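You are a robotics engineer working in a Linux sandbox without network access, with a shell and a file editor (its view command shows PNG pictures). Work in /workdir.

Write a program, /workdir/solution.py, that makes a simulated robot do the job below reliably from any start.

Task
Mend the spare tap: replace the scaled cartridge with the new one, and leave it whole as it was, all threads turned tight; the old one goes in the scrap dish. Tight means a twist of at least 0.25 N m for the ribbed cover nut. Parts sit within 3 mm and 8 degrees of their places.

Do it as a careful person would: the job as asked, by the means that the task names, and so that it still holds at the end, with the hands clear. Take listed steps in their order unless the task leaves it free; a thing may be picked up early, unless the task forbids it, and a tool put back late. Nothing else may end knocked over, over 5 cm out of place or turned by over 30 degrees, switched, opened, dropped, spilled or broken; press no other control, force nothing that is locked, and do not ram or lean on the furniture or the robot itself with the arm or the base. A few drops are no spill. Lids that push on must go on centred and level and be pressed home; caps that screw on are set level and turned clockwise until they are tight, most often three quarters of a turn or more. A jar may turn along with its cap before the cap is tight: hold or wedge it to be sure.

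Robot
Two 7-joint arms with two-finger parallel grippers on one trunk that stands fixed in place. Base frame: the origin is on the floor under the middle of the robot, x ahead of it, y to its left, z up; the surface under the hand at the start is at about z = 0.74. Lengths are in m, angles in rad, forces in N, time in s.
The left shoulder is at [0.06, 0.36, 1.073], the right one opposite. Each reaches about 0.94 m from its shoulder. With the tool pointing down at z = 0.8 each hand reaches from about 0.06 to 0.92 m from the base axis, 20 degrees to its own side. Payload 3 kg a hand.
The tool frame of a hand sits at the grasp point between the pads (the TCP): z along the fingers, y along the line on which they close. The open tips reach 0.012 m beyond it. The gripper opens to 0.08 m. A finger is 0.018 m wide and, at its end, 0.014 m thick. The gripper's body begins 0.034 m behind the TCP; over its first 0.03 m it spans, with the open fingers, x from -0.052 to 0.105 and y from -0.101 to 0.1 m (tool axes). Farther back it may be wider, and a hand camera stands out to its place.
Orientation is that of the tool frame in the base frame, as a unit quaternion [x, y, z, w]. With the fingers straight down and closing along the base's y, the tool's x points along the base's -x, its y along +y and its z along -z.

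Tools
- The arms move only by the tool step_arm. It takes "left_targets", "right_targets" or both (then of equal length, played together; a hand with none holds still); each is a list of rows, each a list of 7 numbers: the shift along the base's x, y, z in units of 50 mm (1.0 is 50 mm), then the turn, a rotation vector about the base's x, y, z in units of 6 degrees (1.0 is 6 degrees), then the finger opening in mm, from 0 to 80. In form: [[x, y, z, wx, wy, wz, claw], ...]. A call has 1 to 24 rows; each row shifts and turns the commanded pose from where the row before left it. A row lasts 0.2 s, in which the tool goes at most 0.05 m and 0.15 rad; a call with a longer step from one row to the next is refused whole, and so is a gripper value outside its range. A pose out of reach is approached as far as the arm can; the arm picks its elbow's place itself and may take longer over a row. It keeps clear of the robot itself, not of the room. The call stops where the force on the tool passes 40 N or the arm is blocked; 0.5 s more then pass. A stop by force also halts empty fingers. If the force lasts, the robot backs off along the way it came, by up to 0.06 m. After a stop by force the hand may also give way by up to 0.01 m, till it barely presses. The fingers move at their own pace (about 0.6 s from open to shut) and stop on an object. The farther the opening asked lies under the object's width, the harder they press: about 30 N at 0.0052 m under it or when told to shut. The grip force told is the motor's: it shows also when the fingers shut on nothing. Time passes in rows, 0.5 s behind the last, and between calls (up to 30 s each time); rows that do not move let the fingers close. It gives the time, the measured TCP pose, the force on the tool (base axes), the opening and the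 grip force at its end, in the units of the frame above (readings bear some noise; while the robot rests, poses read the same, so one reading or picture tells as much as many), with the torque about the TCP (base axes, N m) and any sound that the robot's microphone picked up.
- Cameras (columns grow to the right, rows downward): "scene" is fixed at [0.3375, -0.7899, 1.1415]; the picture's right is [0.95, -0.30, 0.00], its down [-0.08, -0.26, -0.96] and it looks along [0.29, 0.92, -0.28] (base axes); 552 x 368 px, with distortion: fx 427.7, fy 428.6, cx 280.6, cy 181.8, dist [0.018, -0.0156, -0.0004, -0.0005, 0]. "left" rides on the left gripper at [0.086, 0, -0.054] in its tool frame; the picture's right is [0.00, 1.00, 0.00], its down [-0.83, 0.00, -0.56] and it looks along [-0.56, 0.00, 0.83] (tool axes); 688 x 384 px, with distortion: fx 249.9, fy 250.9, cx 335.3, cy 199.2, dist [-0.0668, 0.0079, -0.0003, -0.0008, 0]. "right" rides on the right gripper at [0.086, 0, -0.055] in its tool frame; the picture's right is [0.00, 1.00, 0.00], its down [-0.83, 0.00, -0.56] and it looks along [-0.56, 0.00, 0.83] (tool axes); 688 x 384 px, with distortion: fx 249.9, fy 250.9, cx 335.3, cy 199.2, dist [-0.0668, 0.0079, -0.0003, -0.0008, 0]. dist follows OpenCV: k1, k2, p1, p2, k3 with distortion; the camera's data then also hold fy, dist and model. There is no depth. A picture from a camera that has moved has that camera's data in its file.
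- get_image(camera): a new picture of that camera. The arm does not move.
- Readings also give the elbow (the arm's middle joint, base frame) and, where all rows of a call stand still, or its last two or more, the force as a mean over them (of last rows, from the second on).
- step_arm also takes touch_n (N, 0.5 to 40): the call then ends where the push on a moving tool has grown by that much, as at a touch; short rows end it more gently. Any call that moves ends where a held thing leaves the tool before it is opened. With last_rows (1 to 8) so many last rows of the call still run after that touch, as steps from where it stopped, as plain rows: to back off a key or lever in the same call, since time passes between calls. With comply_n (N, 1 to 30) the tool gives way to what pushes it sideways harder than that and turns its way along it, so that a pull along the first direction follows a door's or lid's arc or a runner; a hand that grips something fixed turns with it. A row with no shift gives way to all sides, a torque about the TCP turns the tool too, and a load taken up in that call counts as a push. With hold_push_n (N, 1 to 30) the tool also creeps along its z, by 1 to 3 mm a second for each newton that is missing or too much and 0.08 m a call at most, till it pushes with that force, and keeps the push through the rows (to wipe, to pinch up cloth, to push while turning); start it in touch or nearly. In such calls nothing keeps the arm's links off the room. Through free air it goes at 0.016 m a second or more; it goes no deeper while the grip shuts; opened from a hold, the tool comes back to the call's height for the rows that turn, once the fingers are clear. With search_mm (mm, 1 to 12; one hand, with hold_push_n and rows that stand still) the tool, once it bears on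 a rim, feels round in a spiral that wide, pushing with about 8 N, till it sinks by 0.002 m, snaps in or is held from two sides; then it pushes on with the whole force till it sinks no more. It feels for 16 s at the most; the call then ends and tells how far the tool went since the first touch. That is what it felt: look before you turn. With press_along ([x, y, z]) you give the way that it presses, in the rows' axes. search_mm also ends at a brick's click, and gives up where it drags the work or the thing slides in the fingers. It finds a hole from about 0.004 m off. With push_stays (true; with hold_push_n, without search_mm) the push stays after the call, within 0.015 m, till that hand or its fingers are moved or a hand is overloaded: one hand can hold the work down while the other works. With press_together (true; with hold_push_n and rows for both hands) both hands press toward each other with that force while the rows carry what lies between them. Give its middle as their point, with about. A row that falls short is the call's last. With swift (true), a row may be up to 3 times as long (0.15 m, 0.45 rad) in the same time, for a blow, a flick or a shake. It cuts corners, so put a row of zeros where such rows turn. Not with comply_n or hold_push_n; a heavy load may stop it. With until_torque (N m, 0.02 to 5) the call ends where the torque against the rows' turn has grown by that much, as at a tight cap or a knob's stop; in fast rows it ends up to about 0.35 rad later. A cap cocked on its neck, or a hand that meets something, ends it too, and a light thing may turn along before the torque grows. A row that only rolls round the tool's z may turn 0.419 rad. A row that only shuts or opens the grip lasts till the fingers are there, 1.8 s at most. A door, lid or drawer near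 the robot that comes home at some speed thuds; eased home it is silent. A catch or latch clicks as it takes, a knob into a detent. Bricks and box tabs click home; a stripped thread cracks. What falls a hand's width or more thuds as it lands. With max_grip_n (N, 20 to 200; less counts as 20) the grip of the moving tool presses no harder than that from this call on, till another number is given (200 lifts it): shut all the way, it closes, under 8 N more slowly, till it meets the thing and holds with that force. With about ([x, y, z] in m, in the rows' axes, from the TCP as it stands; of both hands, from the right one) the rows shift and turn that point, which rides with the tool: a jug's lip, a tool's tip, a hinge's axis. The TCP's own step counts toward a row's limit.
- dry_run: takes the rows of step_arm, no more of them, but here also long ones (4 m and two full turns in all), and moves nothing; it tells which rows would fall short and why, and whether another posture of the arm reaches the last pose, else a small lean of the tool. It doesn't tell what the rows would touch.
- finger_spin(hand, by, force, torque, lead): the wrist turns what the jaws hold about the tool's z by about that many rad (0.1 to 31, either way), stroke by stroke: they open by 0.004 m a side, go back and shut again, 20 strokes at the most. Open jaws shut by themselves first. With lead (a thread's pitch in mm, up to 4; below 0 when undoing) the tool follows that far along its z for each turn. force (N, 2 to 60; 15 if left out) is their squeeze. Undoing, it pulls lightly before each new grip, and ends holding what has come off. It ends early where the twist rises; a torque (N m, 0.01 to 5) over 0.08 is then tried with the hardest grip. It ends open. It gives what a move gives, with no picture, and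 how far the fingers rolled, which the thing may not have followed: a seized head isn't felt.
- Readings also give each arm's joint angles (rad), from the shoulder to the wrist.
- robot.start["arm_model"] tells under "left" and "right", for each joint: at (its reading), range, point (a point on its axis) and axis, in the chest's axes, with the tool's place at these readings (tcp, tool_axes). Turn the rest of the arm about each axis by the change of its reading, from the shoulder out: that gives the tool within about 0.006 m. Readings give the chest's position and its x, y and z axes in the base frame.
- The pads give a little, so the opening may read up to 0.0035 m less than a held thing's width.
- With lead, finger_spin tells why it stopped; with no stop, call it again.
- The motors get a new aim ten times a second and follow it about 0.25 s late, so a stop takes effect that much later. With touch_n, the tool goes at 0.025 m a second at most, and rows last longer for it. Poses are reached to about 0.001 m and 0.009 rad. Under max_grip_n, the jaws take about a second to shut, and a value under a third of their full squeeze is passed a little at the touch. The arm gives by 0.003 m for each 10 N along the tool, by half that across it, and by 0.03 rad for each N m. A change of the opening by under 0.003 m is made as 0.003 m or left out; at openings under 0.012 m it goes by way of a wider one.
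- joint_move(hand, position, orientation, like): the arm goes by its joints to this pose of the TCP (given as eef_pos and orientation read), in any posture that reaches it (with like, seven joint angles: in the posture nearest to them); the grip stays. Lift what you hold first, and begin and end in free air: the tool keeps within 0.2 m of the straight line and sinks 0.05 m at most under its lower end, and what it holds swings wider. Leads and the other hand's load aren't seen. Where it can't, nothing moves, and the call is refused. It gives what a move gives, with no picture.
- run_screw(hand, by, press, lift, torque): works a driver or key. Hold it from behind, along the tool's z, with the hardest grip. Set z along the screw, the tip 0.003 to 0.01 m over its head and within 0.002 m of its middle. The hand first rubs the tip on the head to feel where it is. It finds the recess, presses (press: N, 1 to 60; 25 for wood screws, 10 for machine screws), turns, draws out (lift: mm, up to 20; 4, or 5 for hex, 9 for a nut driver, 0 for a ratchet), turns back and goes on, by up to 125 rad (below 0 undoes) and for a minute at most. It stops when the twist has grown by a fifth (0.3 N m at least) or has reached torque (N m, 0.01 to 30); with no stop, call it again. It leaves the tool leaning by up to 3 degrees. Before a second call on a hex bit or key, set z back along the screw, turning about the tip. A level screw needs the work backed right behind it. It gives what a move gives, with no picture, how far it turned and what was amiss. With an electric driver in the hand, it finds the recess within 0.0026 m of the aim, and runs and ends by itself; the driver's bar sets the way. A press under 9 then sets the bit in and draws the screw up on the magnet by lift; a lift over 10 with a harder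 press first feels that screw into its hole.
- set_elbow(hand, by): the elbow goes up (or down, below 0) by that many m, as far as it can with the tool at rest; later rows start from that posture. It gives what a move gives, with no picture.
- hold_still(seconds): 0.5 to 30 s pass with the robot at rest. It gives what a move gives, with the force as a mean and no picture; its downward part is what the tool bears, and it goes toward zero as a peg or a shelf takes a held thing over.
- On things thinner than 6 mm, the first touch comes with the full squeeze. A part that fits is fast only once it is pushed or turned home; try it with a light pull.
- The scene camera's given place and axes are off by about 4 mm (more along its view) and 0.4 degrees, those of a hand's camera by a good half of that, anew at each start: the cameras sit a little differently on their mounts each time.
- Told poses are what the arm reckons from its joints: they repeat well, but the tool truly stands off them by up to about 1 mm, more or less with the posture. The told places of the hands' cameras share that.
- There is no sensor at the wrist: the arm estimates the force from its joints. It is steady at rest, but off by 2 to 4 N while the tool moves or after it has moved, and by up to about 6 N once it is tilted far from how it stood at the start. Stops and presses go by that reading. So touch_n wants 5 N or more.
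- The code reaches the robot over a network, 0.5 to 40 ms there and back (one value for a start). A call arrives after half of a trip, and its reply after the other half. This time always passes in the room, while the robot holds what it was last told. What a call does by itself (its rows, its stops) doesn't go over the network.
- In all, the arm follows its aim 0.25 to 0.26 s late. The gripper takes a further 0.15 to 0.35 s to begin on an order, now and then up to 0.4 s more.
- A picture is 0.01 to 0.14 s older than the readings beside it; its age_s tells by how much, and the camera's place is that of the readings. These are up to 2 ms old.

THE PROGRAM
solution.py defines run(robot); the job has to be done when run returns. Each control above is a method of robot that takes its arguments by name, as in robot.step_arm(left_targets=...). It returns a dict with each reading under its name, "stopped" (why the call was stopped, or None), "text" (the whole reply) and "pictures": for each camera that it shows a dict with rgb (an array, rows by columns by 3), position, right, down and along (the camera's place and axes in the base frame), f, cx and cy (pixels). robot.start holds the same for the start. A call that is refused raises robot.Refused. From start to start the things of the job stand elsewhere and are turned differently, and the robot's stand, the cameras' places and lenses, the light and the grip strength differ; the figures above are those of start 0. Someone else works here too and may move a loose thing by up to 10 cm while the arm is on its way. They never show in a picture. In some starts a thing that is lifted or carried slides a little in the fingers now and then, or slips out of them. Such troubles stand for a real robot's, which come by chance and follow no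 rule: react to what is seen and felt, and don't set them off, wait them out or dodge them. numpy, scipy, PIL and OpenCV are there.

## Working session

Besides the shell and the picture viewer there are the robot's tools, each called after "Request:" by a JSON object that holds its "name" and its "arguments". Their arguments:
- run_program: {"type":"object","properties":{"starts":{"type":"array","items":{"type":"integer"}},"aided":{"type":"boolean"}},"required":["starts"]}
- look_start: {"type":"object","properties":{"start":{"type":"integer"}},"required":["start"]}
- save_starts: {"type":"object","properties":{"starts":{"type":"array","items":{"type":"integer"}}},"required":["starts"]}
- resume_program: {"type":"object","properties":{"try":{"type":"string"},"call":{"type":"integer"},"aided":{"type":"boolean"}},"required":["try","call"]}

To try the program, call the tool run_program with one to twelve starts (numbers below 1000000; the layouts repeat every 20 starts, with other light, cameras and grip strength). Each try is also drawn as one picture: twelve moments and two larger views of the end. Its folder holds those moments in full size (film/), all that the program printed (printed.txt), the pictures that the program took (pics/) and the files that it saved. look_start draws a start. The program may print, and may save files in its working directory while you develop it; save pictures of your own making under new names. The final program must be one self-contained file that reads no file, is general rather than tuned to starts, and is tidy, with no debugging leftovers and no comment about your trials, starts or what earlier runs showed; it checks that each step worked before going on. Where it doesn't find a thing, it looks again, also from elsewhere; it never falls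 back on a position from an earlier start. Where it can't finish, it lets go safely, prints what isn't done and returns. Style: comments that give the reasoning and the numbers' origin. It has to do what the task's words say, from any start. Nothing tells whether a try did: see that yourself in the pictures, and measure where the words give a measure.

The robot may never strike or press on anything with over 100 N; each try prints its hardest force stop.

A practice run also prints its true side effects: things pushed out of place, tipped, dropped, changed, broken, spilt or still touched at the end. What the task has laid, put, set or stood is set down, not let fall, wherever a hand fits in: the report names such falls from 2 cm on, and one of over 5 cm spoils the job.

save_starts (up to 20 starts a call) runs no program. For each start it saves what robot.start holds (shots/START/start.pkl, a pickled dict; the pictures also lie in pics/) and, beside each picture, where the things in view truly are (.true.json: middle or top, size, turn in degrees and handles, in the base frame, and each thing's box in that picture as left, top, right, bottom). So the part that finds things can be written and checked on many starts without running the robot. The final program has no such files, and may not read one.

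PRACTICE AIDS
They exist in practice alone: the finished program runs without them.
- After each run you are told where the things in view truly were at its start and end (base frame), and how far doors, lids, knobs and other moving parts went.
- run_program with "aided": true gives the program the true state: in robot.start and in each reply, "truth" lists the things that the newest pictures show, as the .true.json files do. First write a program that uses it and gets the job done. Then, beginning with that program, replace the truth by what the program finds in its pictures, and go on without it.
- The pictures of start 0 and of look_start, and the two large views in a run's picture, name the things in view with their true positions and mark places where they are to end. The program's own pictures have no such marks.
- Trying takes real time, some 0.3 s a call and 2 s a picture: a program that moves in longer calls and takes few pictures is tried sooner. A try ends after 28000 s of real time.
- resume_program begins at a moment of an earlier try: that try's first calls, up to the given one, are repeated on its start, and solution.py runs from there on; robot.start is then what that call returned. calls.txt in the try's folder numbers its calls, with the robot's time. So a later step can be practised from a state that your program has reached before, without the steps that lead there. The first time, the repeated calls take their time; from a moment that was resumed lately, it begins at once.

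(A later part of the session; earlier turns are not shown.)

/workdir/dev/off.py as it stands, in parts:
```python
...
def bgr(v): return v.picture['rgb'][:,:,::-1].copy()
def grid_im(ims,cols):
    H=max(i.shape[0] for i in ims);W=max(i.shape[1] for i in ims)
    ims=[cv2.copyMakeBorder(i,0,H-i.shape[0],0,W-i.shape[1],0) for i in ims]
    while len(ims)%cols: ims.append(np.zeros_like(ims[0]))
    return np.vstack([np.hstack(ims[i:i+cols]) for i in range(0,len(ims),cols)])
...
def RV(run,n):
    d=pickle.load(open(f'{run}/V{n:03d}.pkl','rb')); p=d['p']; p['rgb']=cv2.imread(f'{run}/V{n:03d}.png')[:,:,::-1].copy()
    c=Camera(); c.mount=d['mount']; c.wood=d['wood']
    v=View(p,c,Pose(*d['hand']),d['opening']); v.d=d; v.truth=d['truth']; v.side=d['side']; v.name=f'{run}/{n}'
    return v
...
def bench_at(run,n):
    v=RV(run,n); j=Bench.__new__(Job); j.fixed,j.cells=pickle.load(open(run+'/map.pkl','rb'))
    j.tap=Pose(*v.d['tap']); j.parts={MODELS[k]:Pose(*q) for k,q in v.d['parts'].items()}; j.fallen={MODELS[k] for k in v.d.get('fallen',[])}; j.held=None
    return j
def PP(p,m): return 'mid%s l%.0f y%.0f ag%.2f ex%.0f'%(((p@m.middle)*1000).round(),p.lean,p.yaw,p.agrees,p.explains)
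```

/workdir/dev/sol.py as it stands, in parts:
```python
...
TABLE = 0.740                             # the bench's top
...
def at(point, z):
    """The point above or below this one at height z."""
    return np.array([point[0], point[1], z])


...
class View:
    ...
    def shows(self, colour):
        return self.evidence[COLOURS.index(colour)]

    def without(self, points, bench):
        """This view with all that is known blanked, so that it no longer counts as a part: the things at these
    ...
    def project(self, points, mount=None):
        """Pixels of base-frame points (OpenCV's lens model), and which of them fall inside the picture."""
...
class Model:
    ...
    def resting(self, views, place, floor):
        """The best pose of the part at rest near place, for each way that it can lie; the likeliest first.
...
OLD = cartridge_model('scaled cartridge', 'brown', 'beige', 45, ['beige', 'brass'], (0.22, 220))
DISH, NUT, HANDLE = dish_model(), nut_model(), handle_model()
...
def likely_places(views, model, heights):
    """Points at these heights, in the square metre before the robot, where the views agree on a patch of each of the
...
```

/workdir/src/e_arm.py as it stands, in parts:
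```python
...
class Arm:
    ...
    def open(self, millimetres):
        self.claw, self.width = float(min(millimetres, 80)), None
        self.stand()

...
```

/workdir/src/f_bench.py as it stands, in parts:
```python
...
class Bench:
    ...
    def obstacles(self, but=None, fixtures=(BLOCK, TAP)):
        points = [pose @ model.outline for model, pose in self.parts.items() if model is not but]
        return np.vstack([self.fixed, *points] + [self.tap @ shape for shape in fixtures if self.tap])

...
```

Request:
{"name": "run_program", "arguments": {"starts": [120,126,140,151,143,138]}}

```text
start 120: the program ran to its end; ended at 933 s after 592 calls; force stops 0; side effects: none; picture: runs/050_start120/film.png
truly, at the start (base frame, m): new cartridge middle [0.637, 0.151, 0.774], turned -74.0 degrees; ribbed cover nut middle [0.618, -0.076, 0.852], turned -90.0 degrees; tap handle middle [0.579, -0.076, 0.892], turned -90.0 degrees; scrap dish top [0.588, -0.224, 0.744], turned 74.0 degrees; scrap dish middle [0.588, -0.224, 0.751], turned -106.0 degrees; filter housing middle [0.653, 0.219, 0.8], turned 90.0 degrees; swan-neck spout middle [0.45, 0.286, 0.833], turned -90.0 degrees; filter housing middle [0.603, 0.309, 0.8], turned 90.0 degrees; filter housing middle [0.723, 0.309, 0.8], turned 90.0 degrees
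truly, at the end (base frame, m): new cartridge middle [0.617, -0.076, 0.859], turned -89.0 degrees; ribbed cover nut middle [0.618, -0.076, 0.852], turned -52.0 degrees; tap handle middle [0.579, -0.076, 0.892], turned -90.0 degrees; scaled cartridge middle [0.58, -0.247, 0.778], turned -123.0 degrees; scrap dish top [0.588, -0.224, 0.744], turned 74.0 degrees; swan-neck spout middle [0.45, 0.286, 0.833], turned -90.0 degrees
The new cartridge has slipped from the fingers.
The cover nut has slipped from the fingers.
The cover nut stands a twist of 0.98 N m.
The handle has slipped from the fingers.
The tap is mended.

start 126: the program ran to its end; ended at 1022 s after 1126 calls; force stops 0; side effects: none; picture: runs/050_start126/film.png
truly, at the start (base frame, m): new cartridge middle [0.578, 0.025, 0.774], turned 161.0 degrees; ribbed cover nut middle [0.468, 0.074, 0.852], turned -90.0 degrees; tap handle middle [0.429, 0.074, 0.892], turned -90.0 degrees; scrap dish top [0.385, -0.072, 0.744], turned 94.0 degrees; filter housing middle [0.503, 0.369, 0.8], turned 90.0 degrees; filter housing middle [0.573, 0.459, 0.8], turned 90.0 degrees; filter housing middle [0.453, 0.459, 0.8], turned 90.0 degrees; leaflet middle [0.765, 0.095, 0.873], turned -84.0 degrees; red tea towel middle [0.478, -0.514, 0.763], its own corners [[0.444, -0.43, 0.741], [0.386, -0.519, 0.742], [0.445, -0.635, 0.754], [0.613, -0.434, 0.741]], 19% lying open; scrap dish middle [0.385, -0.072, 0.751], turned -86.0 degrees
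truly, at the end (base frame, m): new cartridge middle [0.466, 0.074, 0.859], turned -92.0 degrees; ribbed cover nut middle [0.356, 0.222, 0.754], turned -108.0 degrees; tap handle middle [0.55, 0.23, 0.763], turned -90.0 degrees; scaled cartridge middle [0.383, -0.068, 0.778], turned -129.0 degrees; scrap dish top [0.385, -0.072, 0.744], turned 94.0 degrees; filter housing middle [0.503, 0.369, 0.8], turned 90.0 degrees; fitting stand middle [0.328, 0.484, 0.752], turned -90.0 degrees; red tea towel middle [0.478, -0.514, 0.763], its own corners [[0.444, -0.43, 0.741], [0.386, -0.519, 0.742], [0.445, -0.635, 0.754], [0.613, -0.434, 0.741]], 19% lying open; filter housing middle [0.573, 0.459, 0.8], turned 90.0 degrees
The new cartridge has slipped from the fingers.
The new cartridge could not be taken where it had been seen.
The new cartridge could not be taken where it had been seen.
The cover nut has slipped from the fingers.
Not done: screw the cover nut tight; press the handle on; see that no fall has upset the dish.

start 140: the program ran to its end; ended at 934 s after 605 calls; force stops 0; side effects: tap cartridge was dropped, not set down; tap nut was dropped, not set down; tap handle was dropped, not set down; picture: runs/050_start140/film.png
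truly, at the start (base frame, m): new cartridge middle [0.637, 0.151, 0.774], turned -74.0 degrees; ribbed cover nut middle [0.618, -0.076, 0.852], turned -90.0 degrees; tap handle middle [0.579, -0.076, 0.892], turned -90.0 degrees; scrap dish top [0.588, -0.225, 0.744], turned 74.0 degrees; filter housing middle [0.653, 0.219, 0.8], turned 90.0 degrees; swan-neck spout middle [0.45, 0.286, 0.833], turned -90.0 degrees; filter housing middle [0.603, 0.309, 0.8], turned 90.0 degrees; filter housing middle [0.723, 0.309, 0.8], turned 90.0 degrees
truly, at the end (base frame, m): new cartridge middle [0.616, -0.077, 0.859], turned -89.0 degrees; ribbed cover nut middle [0.618, -0.076, 0.852], turned -28.0 degrees; tap handle middle [0.579, -0.077, 0.891], turned -90.0 degrees; scaled cartridge middle [0.578, -0.246, 0.778], turned -123.0 degrees; scrap dish top [0.588, -0.225, 0.744], turned 74.0 degrees; swan-neck spout middle [0.45, 0.286, 0.833], turned -90.0 degrees; vent stopper middle [0.478, 0.384, 0.764], turned -90.0 degrees; flow knob middle [0.478, 0.479, 0.75], turned 90.0 degrees; sealing ring middle [0.478, 0.616, 0.758], turned 90.0 degrees; inlet elbow middle [0.486, 0.336, 0.769], turned -90.0 degrees
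The new cartridge has slipped from the fingers.
The new cartridge has slipped from the fingers.
The cover nut has slipped from the fingers.
The cover nut stands a twist of 0.99 N m.
The handle has slipped from the fingers.
The tap is mended.

start 151: the program ran to its end; ended at 641 s after 442 calls; force stops 0; side effects: tap nut on the floor; picture: runs/050_start151/film.png
truly, at the start (base frame, m): new cartridge middle [0.661, 0.044, 0.774], turned -160.0 degrees; ribbed cover nut middle [0.618, 0.124, 0.852], turned -90.0 degrees; tap handle middle [0.579, 0.124, 0.892], turned -90.0 degrees; scrap dish top [0.519, 0.021, 0.744], turned 55.0 degrees; swan-neck spout middle [0.45, 0.486, 0.833], turned -90.0 degrees; filter housing middle [0.653, 0.419, 0.8], turned 90.0 degrees; filter housing middle [0.603, 0.509, 0.8], turned 90.0 degrees; leaflet middle [0.833, 0.221, 0.873], turned -86.0 degrees
truly, at the end (base frame, m): new cartridge middle [0.616, 0.124, 0.859], turned -90.0 degrees; tap handle middle [0.541, 0.285, 0.763], turned -100.0 degrees; scaled cartridge middle [0.518, 0.022, 0.778], turned -6.0 degrees; scrap dish top [0.519, 0.021, 0.744], turned 55.0 degrees; swan-neck spout middle [0.45, 0.486, 0.833], turned -90.0 degrees; inlet elbow middle [0.486, 0.536, 0.769], turned -90.0 degrees; vent stopper middle [0.478, 0.584, 0.764], turned -90.0 degrees; filter housing middle [0.603, 0.509, 0.8], turned 90.0 degrees; fitting stand middle [0.478, 0.534, 0.752], turned -90.0 degrees
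The new cartridge has slipped from the fingers.
The cover nut has slipped from the fingers.
The cover nut is nowhere to be seen.
Not done: screw the cover nut tight; press the handle on; see that no fall has upset the dish.

start 143: the program ran to its end; ended at 573 s after 387 calls; force stops 0; side effects: none; picture: runs/050_start143/film.png
truly, at the start (base frame, m): new cartridge middle [0.383, 0.121, 0.774], turned 32.0 degrees; ribbed cover nut middle [0.468, -0.076, 0.852], turned -90.0 degrees; tap handle middle [0.429, -0.076, 0.892], turned -90.0 degrees; scrap dish top [0.343, -0.226, 0.744], turned 101.0 degrees; filter housing middle [0.503, 0.219, 0.8], turned 90.0 degrees; filter housing middle [0.573, 0.309, 0.8], turned 90.0 degrees; filter housing middle [0.453, 0.309, 0.8], turned 90.0 degrees; swan-neck spout middle [0.3, 0.286, 0.833], turned -90.0 degrees; leaflet middle [0.726, -0.048, 0.873], turned -77.0 degrees; scrap dish middle [0.343, -0.226, 0.751], turned -79.0 degrees
truly, at the end (base frame, m): new cartridge middle [0.467, -0.076, 0.859], turned -91.0 degrees; ribbed cover nut middle [0.335, -0.604, 0.766], turned -48.0 degrees; tap handle middle [0.321, 0.01, 0.763], turned -66.0 degrees; scaled cartridge middle [0.342, -0.229, 0.778], turned -35.0 degrees; scrap dish top [0.343, -0.226, 0.744], turned 101.0 degrees; swan-neck spout middle [0.3, 0.286, 0.833], turned -90.0 degrees; vent stopper middle [0.328, 0.384, 0.764], turned -90.0 degrees; flow knob middle [0.328, 0.479, 0.75], turned 90.0 degrees; filter housing middle [0.453, 0.309, 0.8], turned 90.0 degrees; inlet elbow middle [0.336, 0.336, 0.769], turned -90.0 degrees; fitting stand middle [0.328, 0.334, 0.752], turned -90.0 degrees; sealing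 ring middle [0.328, 0.704, 0.758], turned 90.0 degrees; red tea towel middle [0.474, -0.669, 0.761], its own corners [[0.438, -0.587, 0.741], [0.38, -0.669, 0.741], [0.445, -0.785, 0.753], [0.613, -0.584, 0.741]], 20% lying open; filter housing middle [0.573, 0.309, 0.8], turned 90.0 degrees
The new cartridge has slipped from the fingers.
The cover nut has slipped from the fingers.
The cover nut is nowhere to be seen.
Not done: screw the cover nut tight; press the handle on; see that no fall has upset the dish.

start 138: the program ran to its end; ended at 393 s after 251 calls; force stops 1, the hardest at 40 N; side effects: tap worn was dropped, not set down; picture: runs/050_start138/film.png
truly, at the start (base frame, m): new cartridge middle [0.522, 0.207, 0.774], turned 128.0 degrees; ribbed cover nut middle [0.568, 0.024, 0.852], turned -90.0 degrees; tap handle middle [0.529, 0.024, 0.892], turned -90.0 degrees; scrap dish top [0.411, -0.111, 0.744], turned 103.0 degrees; filter housing middle [0.603, 0.319, 0.8], turned 90.0 degrees; swan-neck spout middle [0.4, 0.386, 0.833], turned -90.0 degrees; filter housing middle [0.553, 0.409, 0.8], turned 90.0 degrees; filter housing middle [0.673, 0.409, 0.8], turned 90.0 degrees; inlet elbow middle [0.436, 0.436, 0.769], turned -90.0 degrees; leaflet middle [0.84, 0.123, 0.873], turned -79.0 degrees; fitting stand middle [0.428, 0.434, 0.752], turned -90.0 degrees; vent stopper middle [0.428, 0.484, 0.764], turned -90.0 degrees
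truly, at the end (base frame, m): new cartridge middle [0.522, 0.207, 0.774], turned 128.0 degrees; ribbed cover nut middle [0.63, 0.18, 0.754], turned 38.0 degrees; tap handle middle [0.431, 0.131, 0.763], turned -92.0 degrees; scaled cartridge middle [0.35, 0.122, 0.756], turned -74.0 degrees; scrap dish top [0.411, -0.111, 0.744], turned 103.0 degrees; swan-neck spout middle [0.4, 0.386, 0.833], turned -90.0 degrees; inlet elbow middle [0.436, 0.436, 0.769], turned -90.0 degrees; vent stopper middle [0.428, 0.484, 0.764], turned -90.0 degrees; filter housing middle [0.553, 0.409, 0.8], turned 90.0 degrees; flow knob middle [0.428, 0.579, 0.75], turned 90.0 degrees; fitting stand middle [0.428, 0.434, 0.752], turned -90.0 degrees
The scaled cartridge has slipped from the fingers.
The scaled cartridge is nowhere to be seen.
Not done: put the scaled cartridge in the dish; seat the new cartridge; screw the cover nut tight; press the handle on; see that no fall has upset the dish.
```

```bash
cd /workdir; grep -v '~~' runs/050_start138/log.txt | awk '$1>=240' | sed 's/  */ /g' | cut -c1-190 | head -50; echo ----; grep -v '~~' runs/050_start126/log.txt | awk '$1>=335' | grep -E "plan_pick|set_down\(|grip|survey|stopped|^ *[0-9]+ +-> P|FAKE|feel|elbow" | sed 's/  */ /g; s/F\[.*op/op/' | cut -c1-150 | head -48
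```

```text
 240 lower([630. 180. 750. 27.5 -0. ]) -> True @[630.2 180.3 765.4 27.5 -0.1] F[-0.2, 0.8, 1.8] T0.24 op51.4 g27.9
 242 -> True 
 242 -> True 
 242 scrap_old()
 242 inspect(scrap dish, [ 416.7 -109.2 751. ])
 250 candidates([V15,V16], scrap dish) -> [P([ 409.9 -110.5 740. ] y102.0 l0.0 ag0.96 ex8046 []),P([ 408.6 -111.1 740. ] y102.0 l0.0 ag0.92 ex7714 [])] 
 250 -> P([ 410.6 -110.2 740. ] y102.9 l0.0 ag0.97 ex8071 []) 
 259 lower([568.1 24.3 897.5 0.5 0. ]) -> True @[569.3 23.4 906.3 0.7 0.2] F[0.8, 0.0, -1.6] T0.13 op0.0 g20.0
 260 feel(scaled cartridge) -> 0.0008 
 260 pick(scaled cartridge)
 260 plan_pick(scaled cartridge, P([568.1 24.3 825.3] y-179.5 l0.0)) -> [0.0738,left,..] 
 272 lower([568.1 24.3 888.3 -89.5 0. ], 8) -> False @[567.6 23.6 886.3 -89.2 -0. ] F[-0.3, -0.1, -1.4] T0.17 op31.0 g0.1
 276 grip(0.009) -> True @[567.7 24.1 888. -89.1 0.1] F[0.7, 1.1, 1.1] T0.07 op8.5 g27.8
 277 -> True 
 277 set_down([[-0.007379,[ 426.2 -129.2 744. ]],[-0.0066,[ 415.5 -131.7 744. ]],..], -0.001259, 0.008)
 279 << heard: thud
 279 << stopped stopped in row 5 (left hand): the held thing left the tool; the commanded pose is now the measured one [0.5215, -0.0152, 0.9444]
 279 !! set_down Slipped()
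 279 !! scrap_old Slipped()
 290 lower([568.1 24.3 897.5 0.5 0. ]) -> False @[568.3 22.6 896.3 0.5 0.1] F[0.1, 1.8, 0.4] T0.25 op0.0 g21.7
 291 feel(scaled cartridge) -> -0.0092 
 291 inspect(scaled cartridge, [521.2 -16.2 944.8])
 296 candidates([V17,V18], scaled cartridge) -> [] 
 296 survey(0)
 334 -> [V19,V20,..] 
 334 candidates([V19,V20,..], scaled cartridge) -> [] 
 334 survey(0.04)
 376 -> [V27,V28,..] 
 376 candidates([V27,V28,..], scaled cartridge) -> [] 
 393 END tap P([568.1 24.3 740. ] y-179.5 l0.0) left mount [ 0.0011 -0.0026 -0.0024 0.0055 -0.0026 -0.0006] pics 35 real 365 cpu 33
----
 346 grip(0.009) -> True @[ 576.7 24.1 802.7 -201. 0.2] op8.5 g29.2
 347 FAKE drop new cartridge at [475.1 71.2 944.7 -96.6 0.1]
 365 feel(new cartridge) -> 0.0083 
 370 -> P([484.1 68.2 855. ] y162.0 l0.0 ag0.71 ex963 []) 
 382 feel(new cartridge) -> 0.008 
 387 -> P([483.8 68.2 855. ] y162.0 l0.0 ag0.72 ex969 []) 
 387 plan_pick(new cartridge, P([467.8 74.4 832.5] y-179.1 l0.0)) -> [0.0738,left,..] 
 408 feel(new cartridge) -> 0.0083 
 413 -> P([484.1 67.9 855. ] y162.0 l0.0 ag0.71 ex962 []) 
 425 feel(new cartridge) -> 0.008 
 430 -> P([484.4 68. 855. ] y162.0 l0.0 ag0.72 ex971 []) 
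 430 plan_pick(new cartridge, P([467.8 74.4 832.5] y-179.1 l0.0)) -> [0.0738,left,..] 
 448 grip(0.009) -> False @[467.7 74.5 895. 0.7 -0.1] op0.0 g22.7
 460 feel(new cartridge) -> -0.008 
 480 -> P([645.5 72.5 757.5] y-80.9 l90.0 ag0.78 ex1382 []) 
 495 -> P([645.8 72.5 757.5] y-81.1 l90.0 ag0.76 ex1369 []) 
 503 plan_pick(new cartridge, P([645.8 72.5 757.5] y-81.1 l90.0 ag0.76 ex1369 [])) -> [-0.1147,right,..] 
 519 grip(0.069) -> True @[649.6 37.8 761.1 8.8 -25.1] op68.5 g29.5
 520 set_down([[0.07242,[370. 230. 740.]],[0.07052,[580. -70. 740.]],..], -24.9)
 545 -> P([373.8 266.9 757.5] y-72.8 l90.0 ag0.78 ex1356 []) 
 545 plan_pick(new cartridge, P([373.8 266.9 757.5] y-72.8 l90.0 ag0.78 ex1356 [])) -> [-0.0213,left,..] 
 563 grip(0.035) -> True @[381.3 242.9 761.6 -72.6 -0.5] op33.7 g29.0
 564 set_down([[0.07242,[370. 230. 740.]],[0.07052,[580. -70. 740.]],..], -0.4808)
 581 -> P([385.5 256. 757.5] y-112.8 l90.0 ag0.77 ex1384 []) 
 581 plan_pick(new cartridge, P([385.5 256. 757.5] y-112.8 l90.0 ag0.77 ex1384 [])) -> [0.04857,left,..] 
 605 grip(0.035) -> True @[375. 231.6 760.9 67.1 -20.3] op36.4 g29.1
 606 set_down([[0.07242,[370. 230. 740.]],[0.07052,[580. -70. 740.]],..], 60)
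 632 -> P([350.1 279.3 740. ] y-156.0 l0.0 ag0.72 ex934 []) 
 638 plan_pick(new cartridge, P([350.1 279.3 740. ] y-156.0 l0.0 ag0.72 ex934 [])) -> [0.0338,right,..] 
 656 grip(0.009) -> True @[350.4 279.4 803.3 114.3 0.2] op8.5 g28.9
 658 set_down([[0.07242,[370. 230. 740.]],[0.07052,[580. -70. 740.]],..], 0.06215)
 678 -> P([370. 229.5 740. ] y-162.0 l0.0 ag0.71 ex947 []) 
 678 plan_pick(new cartridge, P([370. 229.5 740. ] y-162.0 l0.0 ag0.71 ex947 [])) -> [0.0738,left,..] 
 693 grip(0.009) -> True @[370.3 229.6 803.3 -72. -0.1] op8.5 g28.6
 718 feel(new cartridge) -> 0.0006 
 724 -> P([320.1 101.2 740. ] y0.0 l0.0 ag0.73 ex1407 []) 
 724 plan_pick(cover nut, P([320.1 101.2 740. ] y0.0 l0.0 ag0.73 ex1407 [])) -> [0.0708,left,..] 
 743 grip(0.051) -> True @[ 320. 101.5 765. -150.3 -0.2] op51.0 g28.9
 744 FAKE drop cover nut at [435.7 80.3 945.5 -17. -0. ]
 763 feel(cover nut) -> -0.0091 
 778 -> P([361.8 87.7 769. ] y180.0 l180.0 ag0.82 ex1419 []) 
 789 -> P([361.8 87.3 769. ] y180.0 l180.0 ag0.83 ex1429 []) 
 789 plan_pick(cover nut, P([361.8 87.3 769. ] y180.0 l180.0 ag0.83 ex1429 [])) -> [0.06003,left,..] 
 823 grip(0.051) -> True @[360.1 88.2 758.9 -0.4 -25.1] op51.7 g28.4
 824 set_down([[0.07492,[320. 100. 740.]],[0.07437,[320. 160. 740.]],..], 57)
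 845 -> P([320.5 85.9 765.5] y121.1 l90.0 ag0.64 ex827 []) 
 845 plan_pick(cover nut, P([320.5 85.9 765.5] y121.1 l90.0 ag0.64 ex827 [])) -> [0.03853,left,..] 
 866 grip(0.051) -> True @[313.1 98. 769.2 -58.8 -20. ] op52.9 g29.2
```

View /workdir/runs/050_start138/film.png

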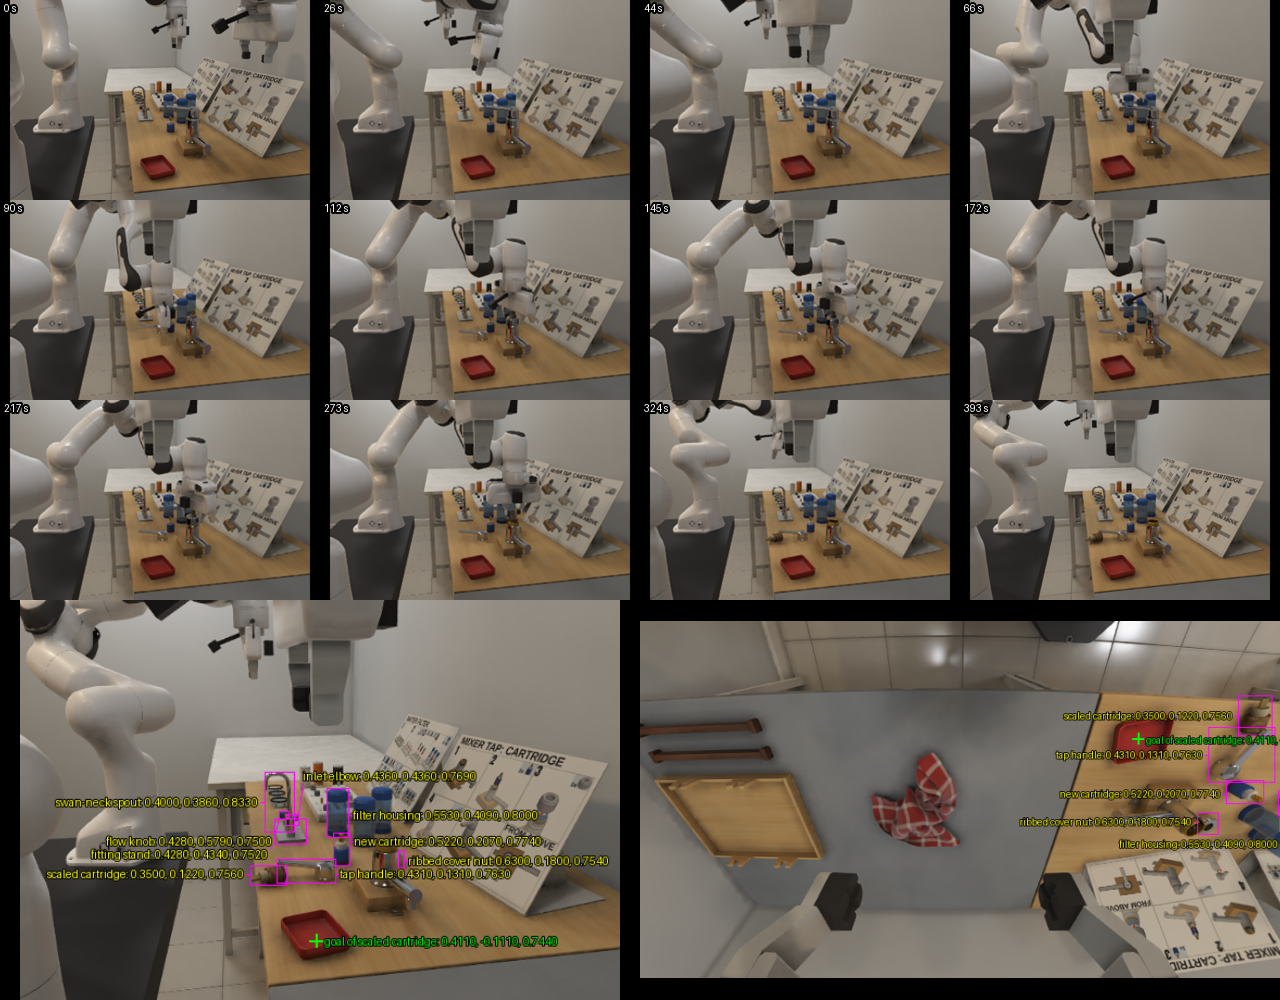

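```bash
cd /workdir && cat src/c_model.py; grep -v '~~' runs/050_start126/log.txt | awk '$1>=866' | sed 's/  */ /g; s/F\[.*op/op/' | cut -c1-150 | head -24
```

```text
# ---------------------------------------------------------------- the parts

def lathe(profile, step):
    """Samples (point, normal, area, colour) of a turned shape; profile: (radius, height, colour up to here) in mm."""
    samples = []
    for (r0, z0, _), (r1, z1, colour) in zip(profile, profile[1:]):
        length = np.hypot(r1 - r0, z1 - z0)
        rings = max(1, round(length / step))
        for share in (np.arange(rings) + 0.5) / rings:
            r, z = r0 + share * (r1 - r0), z0 + share * (z1 - z0)
            count = max(6, round(2 * np.pi * r / step))
            for angle in (np.arange(count) + share * rings / 2) * 360 / count:
                out = flat(angle)
                samples.append((r * out + z * UP, ((z1 - z0) * out - (r1 - r0) * UP) / length,
                                2 * np.pi * r / count * length / rings, colour))
    return samples


def brick(middle, size, colour, step, pitch=0.0):
    """Samples of a box (mm) whose x axis rises by pitch degrees."""
    samples, turn = [], rot('y', -pitch)
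    for axis, sign in itertools.product(range(3), (-1, 1)):
        counts = [1 if k == axis else max(2, round(size[k] / step)) for k in range(3)]
        for cell in itertools.product(*map(range, counts)):
            point = ((np.array(cell) + 0.5) / counts - 0.5) * size
            point[axis] = sign * size[axis] / 2
            samples.append((middle + turn @ point, sign * turn[:, axis],
                            np.prod(size) / size[axis] / np.prod(counts), colour))
    return samples


def outline(samples):
    return np.array([sample[0] for sample in samples]) / 1000


def passes_through(points, sight, radius, low, high):
    """Whether rays from points along sight enter an upright cylinder round the z axis."""
    across = np.maximum(sight[..., 0] ** 2 + sight[..., 1] ** 2, 1e-9)
    nearest = -(points[:, 0] * sight[..., 0] + points[:, 1] * sight[..., 1]) / across
    half = np.sqrt(np.maximum(nearest ** 2 - (points[:, 0] ** 2 + points[:, 1] ** 2 - radius ** 2) / across, 0))
    climb = np.where(abs(sight[..., 2]) < 1e-6, 1e-6, sight[..., 2])
    first, second = (low - points[:, 2]) / climb, (high - points[:, 2]) / climb
    enters = np.maximum(np.maximum(nearest - half, np.minimum(first, second)), 0)
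    return np.minimum(nearest + half, np.maximum(first, second)) - enters > 0.0005


class Model:
    """A loose thing, with the origin under its foot and z along its axis. All lengths are given in mm.

    middle   the point that it is searched and turned about
    telling  the colours that give it away from afar
    rests    the ways that it can lie: (turn from upright, number of headings to try)
    enough   the least agreement and explained area (mm2) that count as having seen it; about 40 % of what the
             thing gives in the open, so that it may be half hidden
    cores    solid cylinders (radius, from, to) that hide some of it; mouth: the radius of an open foot
    seat     the foot's height over the bench when it is home on the tap
    hold     where it is gripped upright (height, width); waist: the same when it lies
    spine    points (x, z) at which it may also be pinched when it lies in a tight place
    """

    def __init__(self, name, samples, middle, telling, rests, enough, cores=(), mouth=0, seat=0, hold=(0, 0),
                 waist=(0, 0), spine=()):
        points, normals, areas, colours = zip(*[sample for sample in samples if sample[3]])
        self.name, self.telling, self.enough = name, telling, enough
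        self.points, self.normals, self.areas = np.float32(points) / 1000, np.float32(normals), np.float32(areas)
        self.colours = np.array([COLOURS.index(c) for c in colours])
        self.middle, self.cores, self.mouth = np.array(middle) / 1000, np.reshape(cores, (-1, 3)) / 1000, mouth / 1000
        self.seat, self.hold, self.waist = seat / 1000, np.array(hold) / 1000, np.array(waist) / 1000
        self.spine = [np.array([x, 0, z]) / 1000 for x, z in spine]
        self.skin = skin = outline(samples)
        self.faces = np.array([sample[1] for sample in samples])
        self.outline = skin[::3]
        self.top = skin[np.hypot(skin[:, 0], skin[:, 1]) < 0.02, 2].max()  # near the axis, so without the lever
        self.rests = [(turn, ((self.middle - skin) @ turn[2]).max(), headings) for turn, headings in rests]

    def match(self, views, axes, origins, every=1):
        """How well a stack of poses explains the views: per pose and sample, the evidence and its weight, which
        is the area that the sample turns to the camera."""
        points, normals, colours = self.points[::every], self.normals[::every], self.colours[::every]
        axes, origins = np.float32(axes), np.float32(origins)
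        world = points @ axes.transpose(0, 2, 1) + origins[:, None]
        up = axes[:, 2, :]
        mirror = colours == COLOURS.index('chrome')
        gained = weights = 0
        for view in views:
            eye = np.float32(view.place()[0])
            sight = np.einsum('pji,pj->pi', axes, eye - origins)[:, None] - points
            distance = np.sqrt(np.einsum('psi,psi->ps', sight, sight))
            sight /= distance[..., None]
            facing = np.einsum('psi,si->ps', sight, normals)
            weight = self.areas[::every] * every * np.maximum(facing, 0) * (distance.mean() / distance) ** 2
            if mirror.any():  # chrome is grey only where it mirrors the room; where it mirrors the bench it is wood
                rise = 2 * facing * (up @ normals.T) - np.einsum('psi,pi->ps', sight, up)
                weight *= np.where(mirror, ramp(rise, -0.05, 0.25), 1)
            for core in self.cores:
                weight *= ~passes_through(points, sight, *core)
            if self.mouth:  # the inside shows only through the open foot
                hollow = (np.hypot(points[:, 0], points[:, 1]) < self.mouth + 1e-4) & (normals[:, 2] < 0.5)
                exits = points[:, :2] + sight[..., :2] * points[:, 2:] / np.maximum(-sight[..., 2:], 1e-3)
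                weight *= ~hollow | (np.linalg.norm(exits, axis=2) < self.mouth)
            pixels, inside = view.project(world)
            pixels = np.where(inside[..., None], pixels, 1).astype(np.float32)
            weight *= inside * (cv2.remap(view.clear, pixels, None, cv2.INTER_NEAREST) > 0)
            pixels[..., 1] += colours * view.a.shape[0]  # the colours' layers are stacked into one tall image
            layers = view.evidence.reshape(-1, view.a.shape[1])
            gained = gained + weight * cv2.remap(layers, pixels, None, cv2.INTER_LINEAR)
            weights = weights + weight
        return gained / len(views), weights / len(views)

    def fit(self, views, pose, spread, rounds=9, every=1):
        """Cross-entropy search round pose; spread: three shifts (mm) and three turns, along the base's axes.
        The best sixth of each round sets the next; the spread also widens while the mean is still on the move."""
        random = np.random.default_rng(0)
        mean, width = np.zeros(6), np.array(spread, float)

        def poses(steps):
            axes = Rotation.from_rotvec(np.radians(steps[:, 3:])).as_matrix() @ pose.axes
            return axes, pose @ self.middle + steps[:, :3] / 1000 - axes @ self.middle

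        for _ in range(rounds):
            steps = mean + width * random.standard_normal((16 * np.count_nonzero(spread), 6))
            steps[0] = mean
            score = self.match(views, *poses(steps), every)[0].sum(1)
            best = steps[np.argsort(-score)[:len(steps) // 6]]
            width = 0.3 * width + 0.7 * np.sqrt(best.var(0) + 0.5 * (best.mean(0) - mean) ** 2)
            mean = best.mean(0)
        axes, origins = poses(mean[None])
        return self.rate(views, Pose(axes[0], origins[0]))

    def rate(self, views, pose):
        """Notes on pose the area that it explains (mm2) and how well its colours in view agree (-1 to 1)."""
        gained, weights = (x[0] for x in self.match(views, pose.axes[None], pose.origin[None]))
        groups = [self.colours == colour for colour in np.unique(self.colours)]
        shares = [gained[group].sum() / weights[group].sum() for group in groups if weights[group].sum() > 10]
        pose.explains, pose.agrees = float(gained.sum()), float(np.mean(shares or [-1]))
        if self is HANDLE and pose.lean < 45:  # from above, only the dots tell its top from its underside
            dots = [pair for view in views for pair in dot_pairs(view, pose @ (0, 0, self.top), 0.012)]
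            pose.explains *= 1.15 if any(strength > 0.2 for strength, _, _ in dots) else 0.9
        return pose

    def resting(self, views, place, floor):
        """The best pose of the part at rest near place, for each way that it can lie; the likeliest first.
        A coarse grid (6 mm) gives the start, and the fit covers the gaps of that grid."""
        found = []
        for turn, height, headings in self.rests:
            shifts = level_grid(np.zeros(3), 0.012, 0.006).reshape(-1, 3)
            axes = np.repeat(rot('z', np.arange(headings) * 360 / headings) @ turn, len(shifts), 0)
            origins = at(place, floor + height) + np.tile(shifts, (headings, 1)) - axes @ self.middle
            best = self.match(views, axes, origins, 5)[0].sum(1).argmax()
            swing = 200 / headings if headings > 1 else 0
            found.append(self.fit(views, Pose(axes[best], origins[best]), (5, 5, 0, 0, 0, swing), rounds=6, every=3))
        return sorted(found, key=lambda pose: -pose.explains)

    def tumbled(self, views, place, rests):
        """The best pose near place when the part may lean on something: any turn, any height. The search starts
        from the poses at rest and from the best of 9000 at random, which leave gaps of some 15 degrees."""
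        random = np.random.default_rng(0)
        axes = Rotation.random(9000, random).as_matrix()
        origins = place + random.normal(0, 0.011, (len(axes), 3)) - axes @ self.middle
        best = np.argsort(-self.match(views, axes, origins, 11)[0].sum(1))[:4]
        found = [self.fit(views, pose, (5, 5, 7, 15, 15, 15), rounds=8, every=5)
                 for pose in rests + [Pose(axes[k], origins[k]) for k in best]]
        return self.fit(views, max(found, key=lambda pose: pose.explains), (2, 2, 3, 5, 5, 5), every=2)

    def pinched(self, grasp):
        """What pads of 18 by 20 mm close on when the part has this pose in the tool frame: its middle and its
        width along y. None unless they meet it face to face and within 22 degrees of square, as friction asks."""
        points, facing, sides = grasp @ self.skin, self.faces @ grasp.axes[1], []
        inside = (abs(points[:, 0]) < 0.009) & (abs(points[:, 2]) < 0.010)
        for sign in (-1, 1):
            out = np.where(inside, sign * points[:, 1], -1)
            touched = inside & (out > out.max() - 0.001) & (sign * facing > 0.93)
            if not touched.any():
                return None
            sides.append(points[touched].mean(0))
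        x, width, z = sides[1] - sides[0]
        return (sides[0][1] + width / 2, width) if width < 0.073 and np.hypot(x, z) < 0.3 * width else None


def cartridge_model(name, body, collar, middle, telling, enough):
    """A body 35 mm across, a collar and a square stem of 9 mm, by which it is held; the key points along x."""
    profile = [(0, 0, None), (17.5, 0, None), (17.5, 3, None), (17.5, 37, body), (16.5, 38, body), (12, 38, body),
               (12, 49, collar), (5, 49, collar)]
    return Model(name, lathe(profile, 2.2) + brick((0, 0, 59), (9, 9, 20), 'brass', 1.8), (0, 0, middle), telling,
                 [(np.eye(3), 1), (rot('y', 90), 12)], enough,
                 cores=[(17.4, 0, 37.5), (11.9, 37, 48.9), (4.4, 48, 68.9)], seat=84.5, hold=(63, 9), waist=(25, 35),
                 spine=[(0, 12), (0, 30), (0, 62)])


def dish_model():
    """108 by 83 by 22 mm with round corners. The eye sees a red patch as large as its rim; the hand meets its walls."""
    top = [((x, y, 22), UP, 3.5 ** 2, 'red') for x in np.arange(-52.5, 53, 3.5) for y in np.arange(-40.25, 41, 3.5)
           if np.hypot(max(abs(x) - 43, 0), max(abs(y) - 30.5, 0)) < 11]
    box = brick((0, 0, 11), (108, 83, 22), None, 3)
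    model = Model('scrap dish', top + box, (0, 0, 11), ['red'], [(np.eye(3), 18)], (0.35, 2500))
    model.outline = outline([sample for sample in box if sample[1][2] == 0])[::3]
    return model


def nut_model():
    """A cup 51 mm across its ribs and open below, with a hole for the cartridge's collar."""
    profile = [(0, 26, None), (12.5, 26, 'hole'), (22, 26, 'dull'), (22, 4, 'chrome'), (22, 0, None),
               (25.5, 0, 'chrome'), (25.5, 22, 'chrome'), (23, 29, 'chrome'), (12.5, 29, 'chrome'), (0, 29, 'hole')]
    rests = [(np.eye(3), 1), (rot('y', 90), 12), (rot('y', 180), 1)]
    return Model('cover nut', lathe(profile, 2.0), (0, 0, 14.5), ['dull'], rests, (0.3, 400),
                 mouth=22, seat=97, hold=(25, 51), waist=(13, 51), spine=[(0, 13)])


def handle_model():
    """A hub 44 mm across, with a lever along x that rises by 10 degrees. It lies on its foot, tipped onto the
    lever's end, on its back or on either side. The lever is thin, so the headings are tried every 6 degrees."""
    hub = [(0, 0, None), (22, 0, 'chrome'), (22, 29, 'chrome'), (20, 31, 'chrome'), (10, 33.6, 'chrome'),
           (0, 34.4, 'chrome')]
    turns = [np.eye(3), rot('y', 25), rot('y', -6) @ rot('x', 180), *(rot('y', 6.5) @ rot('x', [90, -90]))]
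    return Model('handle', lathe(hub, 2.5) + brick((60, 0, 35), (83, 21, 8), 'chrome', 2.5, 10), (15, 0, 24), ['dull'],
                 [(turn, 60) for turn in turns], (0.4, 800), seat=129, hold=(19, 44), waist=(8, 44),
                 spine=[(0, 12), (40, 31.5), (65, 36)])


NEW = cartridge_model('new cartridge', 'blue', 'pale', 25, ['blue'], (0.28, 300))
OLD = cartridge_model('scaled cartridge', 'brown', 'beige', 45, ['beige', 'brass'], (0.22, 220))
DISH, NUT, HANDLE = dish_model(), nut_model(), handle_model()

# The fixed tap, with x along the lever: its block, and its body with the spout, the outlet and the block's two feet.
BLOCK = outline(brick((0, 0, 15), (100, 120, 30), None, 7))
TAP = outline(lathe([(27, 30, None), (24, 115, None), (0, 115, None)], 7)
              + brick((0, 88, 70), (24, 130, 36), None, 6) + brick((0, 135, 56), (22, 22, 16), None, 6)
              + brick((0, 70, 3), (24, 22, 6), None, 6) + brick((0, -70, 3), (24, 22, 6), None, 6))


def key_heading(views, origin):
    """Where the key points on the upright new cartridge. From above, the key (5 mm wide, or 15 degrees) makes the
    blue outline bulge by 3 mm just under the body's top. In a slanting view the body's own side hides that, so
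    such a view counts for less: a third at 20 degrees."""
    headings, bulge = np.arange(0, 360, 3), 0
    rays = origin + 0.037 * UP + np.linspace(0.015, 0.023, 17)[:, None, None] * np.array([flat(h) for h in headings])
    for view in views:
        reach = view.sample(ramp(view.b - view.a, 0.4, 1.0), rays)[0].sum(0)
        sight = view.place()[0] - origin
        weight = (sight[2] / np.linalg.norm(sight)) ** 16
        bulge += weight * np.maximum(reach - np.maximum(np.roll(reach, 7), np.roll(reach, -7)), 0)
    return headings[ndimage.gaussian_filter1d(bulge, 1.5, mode='wrap').argmax()]


def likely_places(views, model, heights):
    """Points at these heights, in the square metre before the robot, where the views agree on a patch of each of the
    part's telling colours; the likeliest first. The blur is a quarter of a part's width."""
    step = 0.005
    grids = np.array([level_grid(np.array([0.5, 0.0, TABLE + height]), 0.5, step) for height in heights])
    values = np.zeros(grids.shape[:3])
    for value, grid in zip(values, grids):
        layers = []
        for view in views:
            samples = [view.sample(np.maximum(view.shows(colour), 0), grid) for colour in model.telling]
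            patches = np.min([cv2.GaussianBlur(shown, (0, 0), 0.012 / step) for shown, _ in samples], 0)
            # Each of two colours has a quarter of the room that one would have.
            layers.append(np.ma.masked_array(patches * len(samples) ** 2, ~samples[0][1]))
        layers = np.ma.array(layers)
        value[:] = (np.ma.median(layers, 0) + layers.min(0)).filled(0) / 2 * (layers.count(0) >= min(2, len(views)))
    peaks = np.argwhere((values == ndimage.maximum_filter(values, 7)) & (values > 0.08))
    return [grids[tuple(peak)] for peak in sorted(peaks, key=lambda peak: -values[tuple(peak)])]
 866 grip(0.051) -> True @[313.1 98. 769.2 -58.8 -20. ] op52.9 g29.2
 867 -> True 
 867 set_down([[0.07492,[320. 100. 740.]],[0.07437,[320. 160. 740.]],..], 51)
 875 !! reach left hand out of reach, approached as far as the arm can: row 1
 879 !! lower Slipped()
 879 !! set_down Slipped()
 879 !! turn_over Slipped()
 879 !! screw_nut_on Slipped()
 881 set_down([[0.07492,[320. 100. 740.]],[0.07437,[320. 160. 740.]],..], 50.91)
 888 !! reach left hand out of reach, approached as far as the arm can: row 1
 892 lower([ 368. 228.5 747.7 -142.8 50.9]) -> True @[ 368.5 228.8 771.1 -142.4 51. ] op10.4 g29.1
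 894 -> True 
 894 screw_nut_on()
 894 inspect(cover nut, [371.4 231. 770.2])
 898 candidates([V64], cover nut) -> [P([356.9 221.8 769. ] y180.0 l180.0 ag0.85 ex1694 []),P([356.9 221.7 769. ] y180.0 l180.0 ag0.85 ex1694 []),..] 
 898 -> P([356.8 221.9 769. ] y180.0 l180.0 ag0.85 ex1696 []) 
 898 turn_over(cover nut)
 898 pick(cover nut, )
 898 plan_pick(cover nut, P([356.8 221.9 769. ] y180.0 l180.0 ag0.85 ex1696 [])) -> None 
 898 -> False 
 898 -> False 
 898 screw_nut_on()
 898 inspect(cover nut, [356.8 221.9 754.5])
 909 candidates([V65], cover nut) -> [P([356.4 222.1 769. ] y180.0 l180.0 ag0.90 ex1829 []),P([356.4 222.1 769. ] y180.0 l180.0 ag0.90 ex1827 []),..] 
```

```bash
cd /workdir && python3 - <<'EOF'
exec(open('/workdir/dev/off.py').read())
run='runs/050_start138'
j=bench_at(run,19); T=np.array([0.35,0.122,0.756])
for a in (19,27):
    views=[RV(run,n) for n in range(a,a+8)]
    known=j.obstacles(but=DISH,fixtures=[]); bench=cKDTree(j.cells)
    vs=[v.without(known,bench) for v in views]
    P=likely_places(vs,OLD,(0.02,0.04,0.06)); print(np.array(P)[:12].round(3), len(P), bench.query(at(T,TABLE))[0])
    print([PP(p,OLD) for p in OLD.resting(vs,T,TABLE)[0:1]][:1] if False else [PP(p,OLD) for p in OLD.resting(vs,T,TABLE)][:3], OLD.enough)
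    if a==19:
        ims=[]
        for v,w in zip(views,vs):
            uv,ins=v.project(T[None])
            if not ins[0]: continue
            M=np.float32([[2,0,100-2*uv[0,0]],[0,2,100-2*uv[0,1]]])
            e=np.dstack([w.shows(c) for c in ('beige','brass','brown')])
            ims.append(np.vstack([cv2.warpAffine(bgr(v),M,(200,200)),cv2.warpAffine(np.uint8(np.clip(e,0,1)*255),M,(200,200))]))
        cv2.imwrite('v/a.png',grid_im(ims,6))
EOF
```

```text
[[ 0.58   0.015  0.8  ]
 [ 0.575 -0.02   0.8  ]] 2 0.003605551275463623
['mid[343. 118. 757.] l90 y-165 ag0.02 ex32', 'mid[347. 121. 785.] l0 y0 ag-0.50 ex-355'] (0.22, 220)
[[ 0.585  0.01   0.8  ]
 [ 0.58  -0.025  0.8  ]] 2 0.003605551275463623
['mid[342. 118. 757.] l90 y-164 ag0.05 ex56', 'mid[346. 123. 785.] l0 y0 ag-0.49 ex-353'] (0.22, 220)
```

View /workdir/v/a.png

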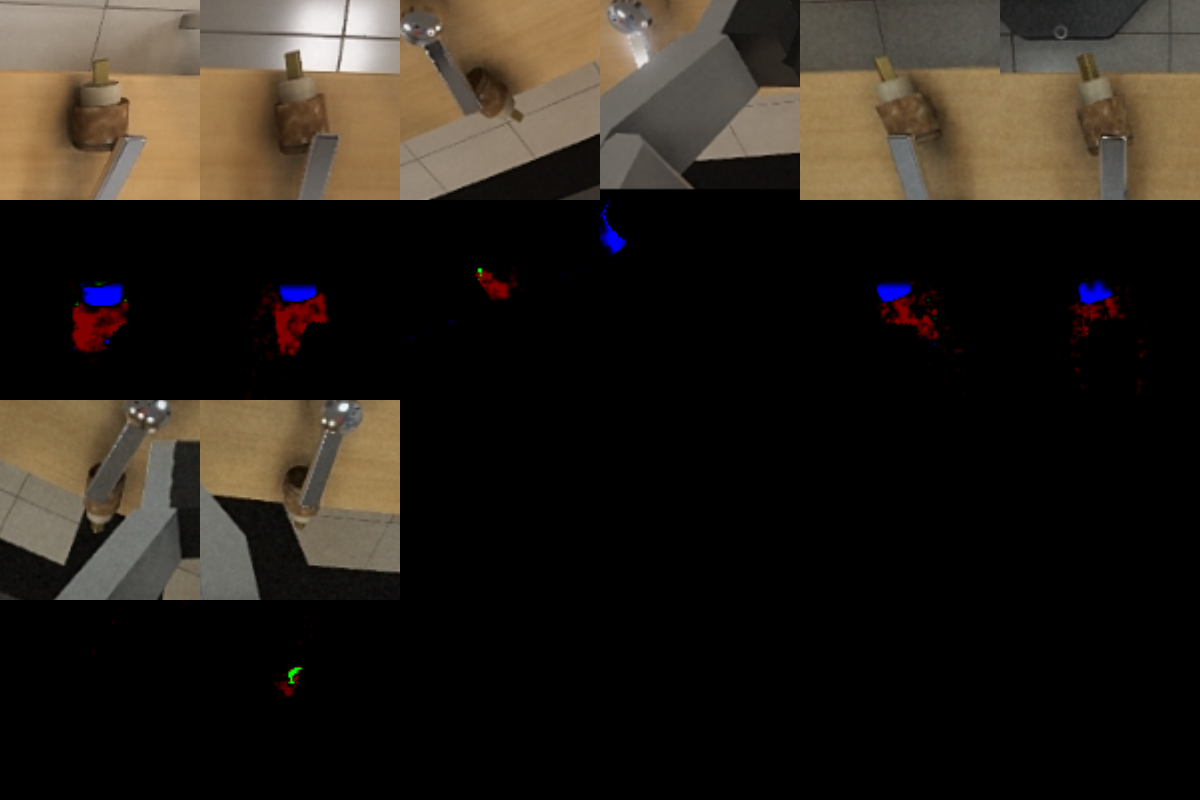

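```bash
cd /workdir && awk '$1>=845 && $1<=945' runs/050_start126/log.txt | sed 's/  */ /g' | cut -c1-200 | grep -v "Slipped\|candidates\|-> False$"| head -50; tail -3 runs/050_start126/log.txt | cut -c1-200
```

```text
 845 ~~ left [320.8 104.3 886.4 -89.7 -7.4] E [0.266, 0.597, 1.162] J [-1.122, 1.293, 1.607, 2.765, -1.445, 1.199, 0.066] 
 845 -> P([320.5 85.9 765.5] y121.1 l90.0 ag0.64 ex827 []) 
 845 turn_over(cover nut)
 845 pick(cover nut, )
 845 plan_pick(cover nut, P([320.5 85.9 765.5] y121.1 l90.0 ag0.64 ex827 [])) -> [0.03853,left,..] 
 855 ~~ left [300.7 118.8 835.2 -59.2 -19.7] E [0.145, 0.292, 1.3809] J [-2.065, -0.093, 2.608, 3.023, -0.661, -0.337, 0.183] 
 863 lower([313.1 98.2 769.3 -58.9 -20. ], 8) -> False @[311.4 97.2 770.3 -58.8 -20. ] F[1.3, 1.0, 0.1] T-0.01 op72.6 g0.1
 866 grip(0.051) -> True @[313.1 98. 769.2 -58.8 -20. ] F[0.4, 0.3, 0.0] T-0.11 op52.9 g29.2
 867 -> True 
 867 set_down([[0.07492,[320. 100. 740.]],[0.07437,[320. 160. 740.]],..], 51)
 875 !! reach left hand out of reach, approached as far as the arm can: row 1
 875 ~~ left [ 368.6 229.5 792.5 -142.5 50.8] E [-0.0261, 0.055, 1.1529] J [-1.058, -1.206, 2.005, 2.452, -2.522, -0.311, 1.239] held
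 881 set_down([[0.07492,[320. 100. 740.]],[0.07437,[320. 160. 740.]],..], 50.91)
 888 !! reach left hand out of reach, approached as far as the arm can: row 1
 888 ~~ left [ 368. 228.2 792.4 -142.6 51. ] E [-0.0221, 0.0551, 1.157] J [-1.073, -1.182, 2.054, 2.428, -2.684, -0.298, 1.428] held
 892 lower([ 368. 228.5 747.7 -142.8 50.9]) -> True @[ 368.5 228.8 771.1 -142.4 51. ] F[0.4, -0.4, 1.5] T0.13 op10.4 g29.1
 894 -> True 
 894 screw_nut_on()
 894 inspect(cover nut, [371.4 231. 770.2])
 898 ~~ left [ 335.8 185.3 871.8 -127.5 22.9] E [0.0639, 0.1418, 1.316] J [-1.22, -0.613, 1.899, 2.403, -2.81, -0.567, 1.368] 
 898 -> P([356.8 221.9 769. ] y180.0 l180.0 ag0.85 ex1696 []) 
 898 turn_over(cover nut)
 898 pick(cover nut, )
 898 plan_pick(cover nut, P([356.8 221.9 769. ] y180.0 l180.0 ag0.85 ex1696 [])) -> None 
 898 -> False 
 898 -> False 
 898 screw_nut_on()
 898 inspect(cover nut, [356.8 221.9 754.5])
 909 ~~ left [ 319.4 177.2 871.5 -129.9 23.3] E [0.0479, 0.142, 1.3161] J [-1.148, -0.616, 1.887, 2.423, -2.81, -0.576, 1.375] 
 909 -> P([356.5 222. 769. ] y180.0 l180.0 ag0.91 ex1833 []) 
 909 turn_over(cover nut)
 909 pick(cover nut, )
 909 plan_pick(cover nut, P([356.5 222. 769. ] y180.0 l180.0 ag0.91 ex1833 [])) -> None 
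 909 -> False 
 909 -> False 
 909 screw_nut_on()
 909 inspect(cover nut, [356.5 222. 754.5])
 920 ~~ left [ 319.5 177.5 871.7 -129.9 23.1] E [0.0462, 0.1429, 1.3161] J [-1.138, -0.618, 1.871, 2.429, -2.793, -0.571, 1.358] 
 920 -> P([356.5 222. 769. ] y180.0 l180.0 ag0.90 ex1817 []) 
 920 turn_over(cover nut)
 920 pick(cover nut, )
 920 plan_pick(cover nut, P([356.5 222. 769. ] y180.0 l180.0 ag0.90 ex1817 [])) -> None 
 920 -> False 
 920 -> False 
 920 screw_nut_on()
 920 inspect(cover nut, [356.5 222. 754.5])
 931 ~~ left [ 319.4 177.3 871.7 -129.9 22.6] E [0.0489, 0.1441, 1.318] J [-1.147, -0.611, 1.874, 2.428, -2.793, -0.572, 1.351] 
 931 -> P([356.4 222. 769. ] y180.0 l180.0 ag0.89 ex1788 []) 
 931 turn_over(cover nut)
 931 pick(cover nut, )
1019 unwind() -> None @[ 318.7  177.3 1150.3  -80.     0.1] F[1.1, 0.2, -0.2] T-0.14 op80.1 g0.1
1022   ~~ left [ 349.5  499.9 1150.1    0.     0. ] E [-0.122, 0.408, 1.34] J [0.086, -0.841, -0.407, 2.536, -0.295, 1.412, -0.147] 
1022 END tap P([467.8  74.4 740. ] y-179.1 l0.0) left mount [-0.0012 -0.0012 -0.0001  0.0042 -0.0095 -0.0008] pics 75 real 1101 cpu 198
```

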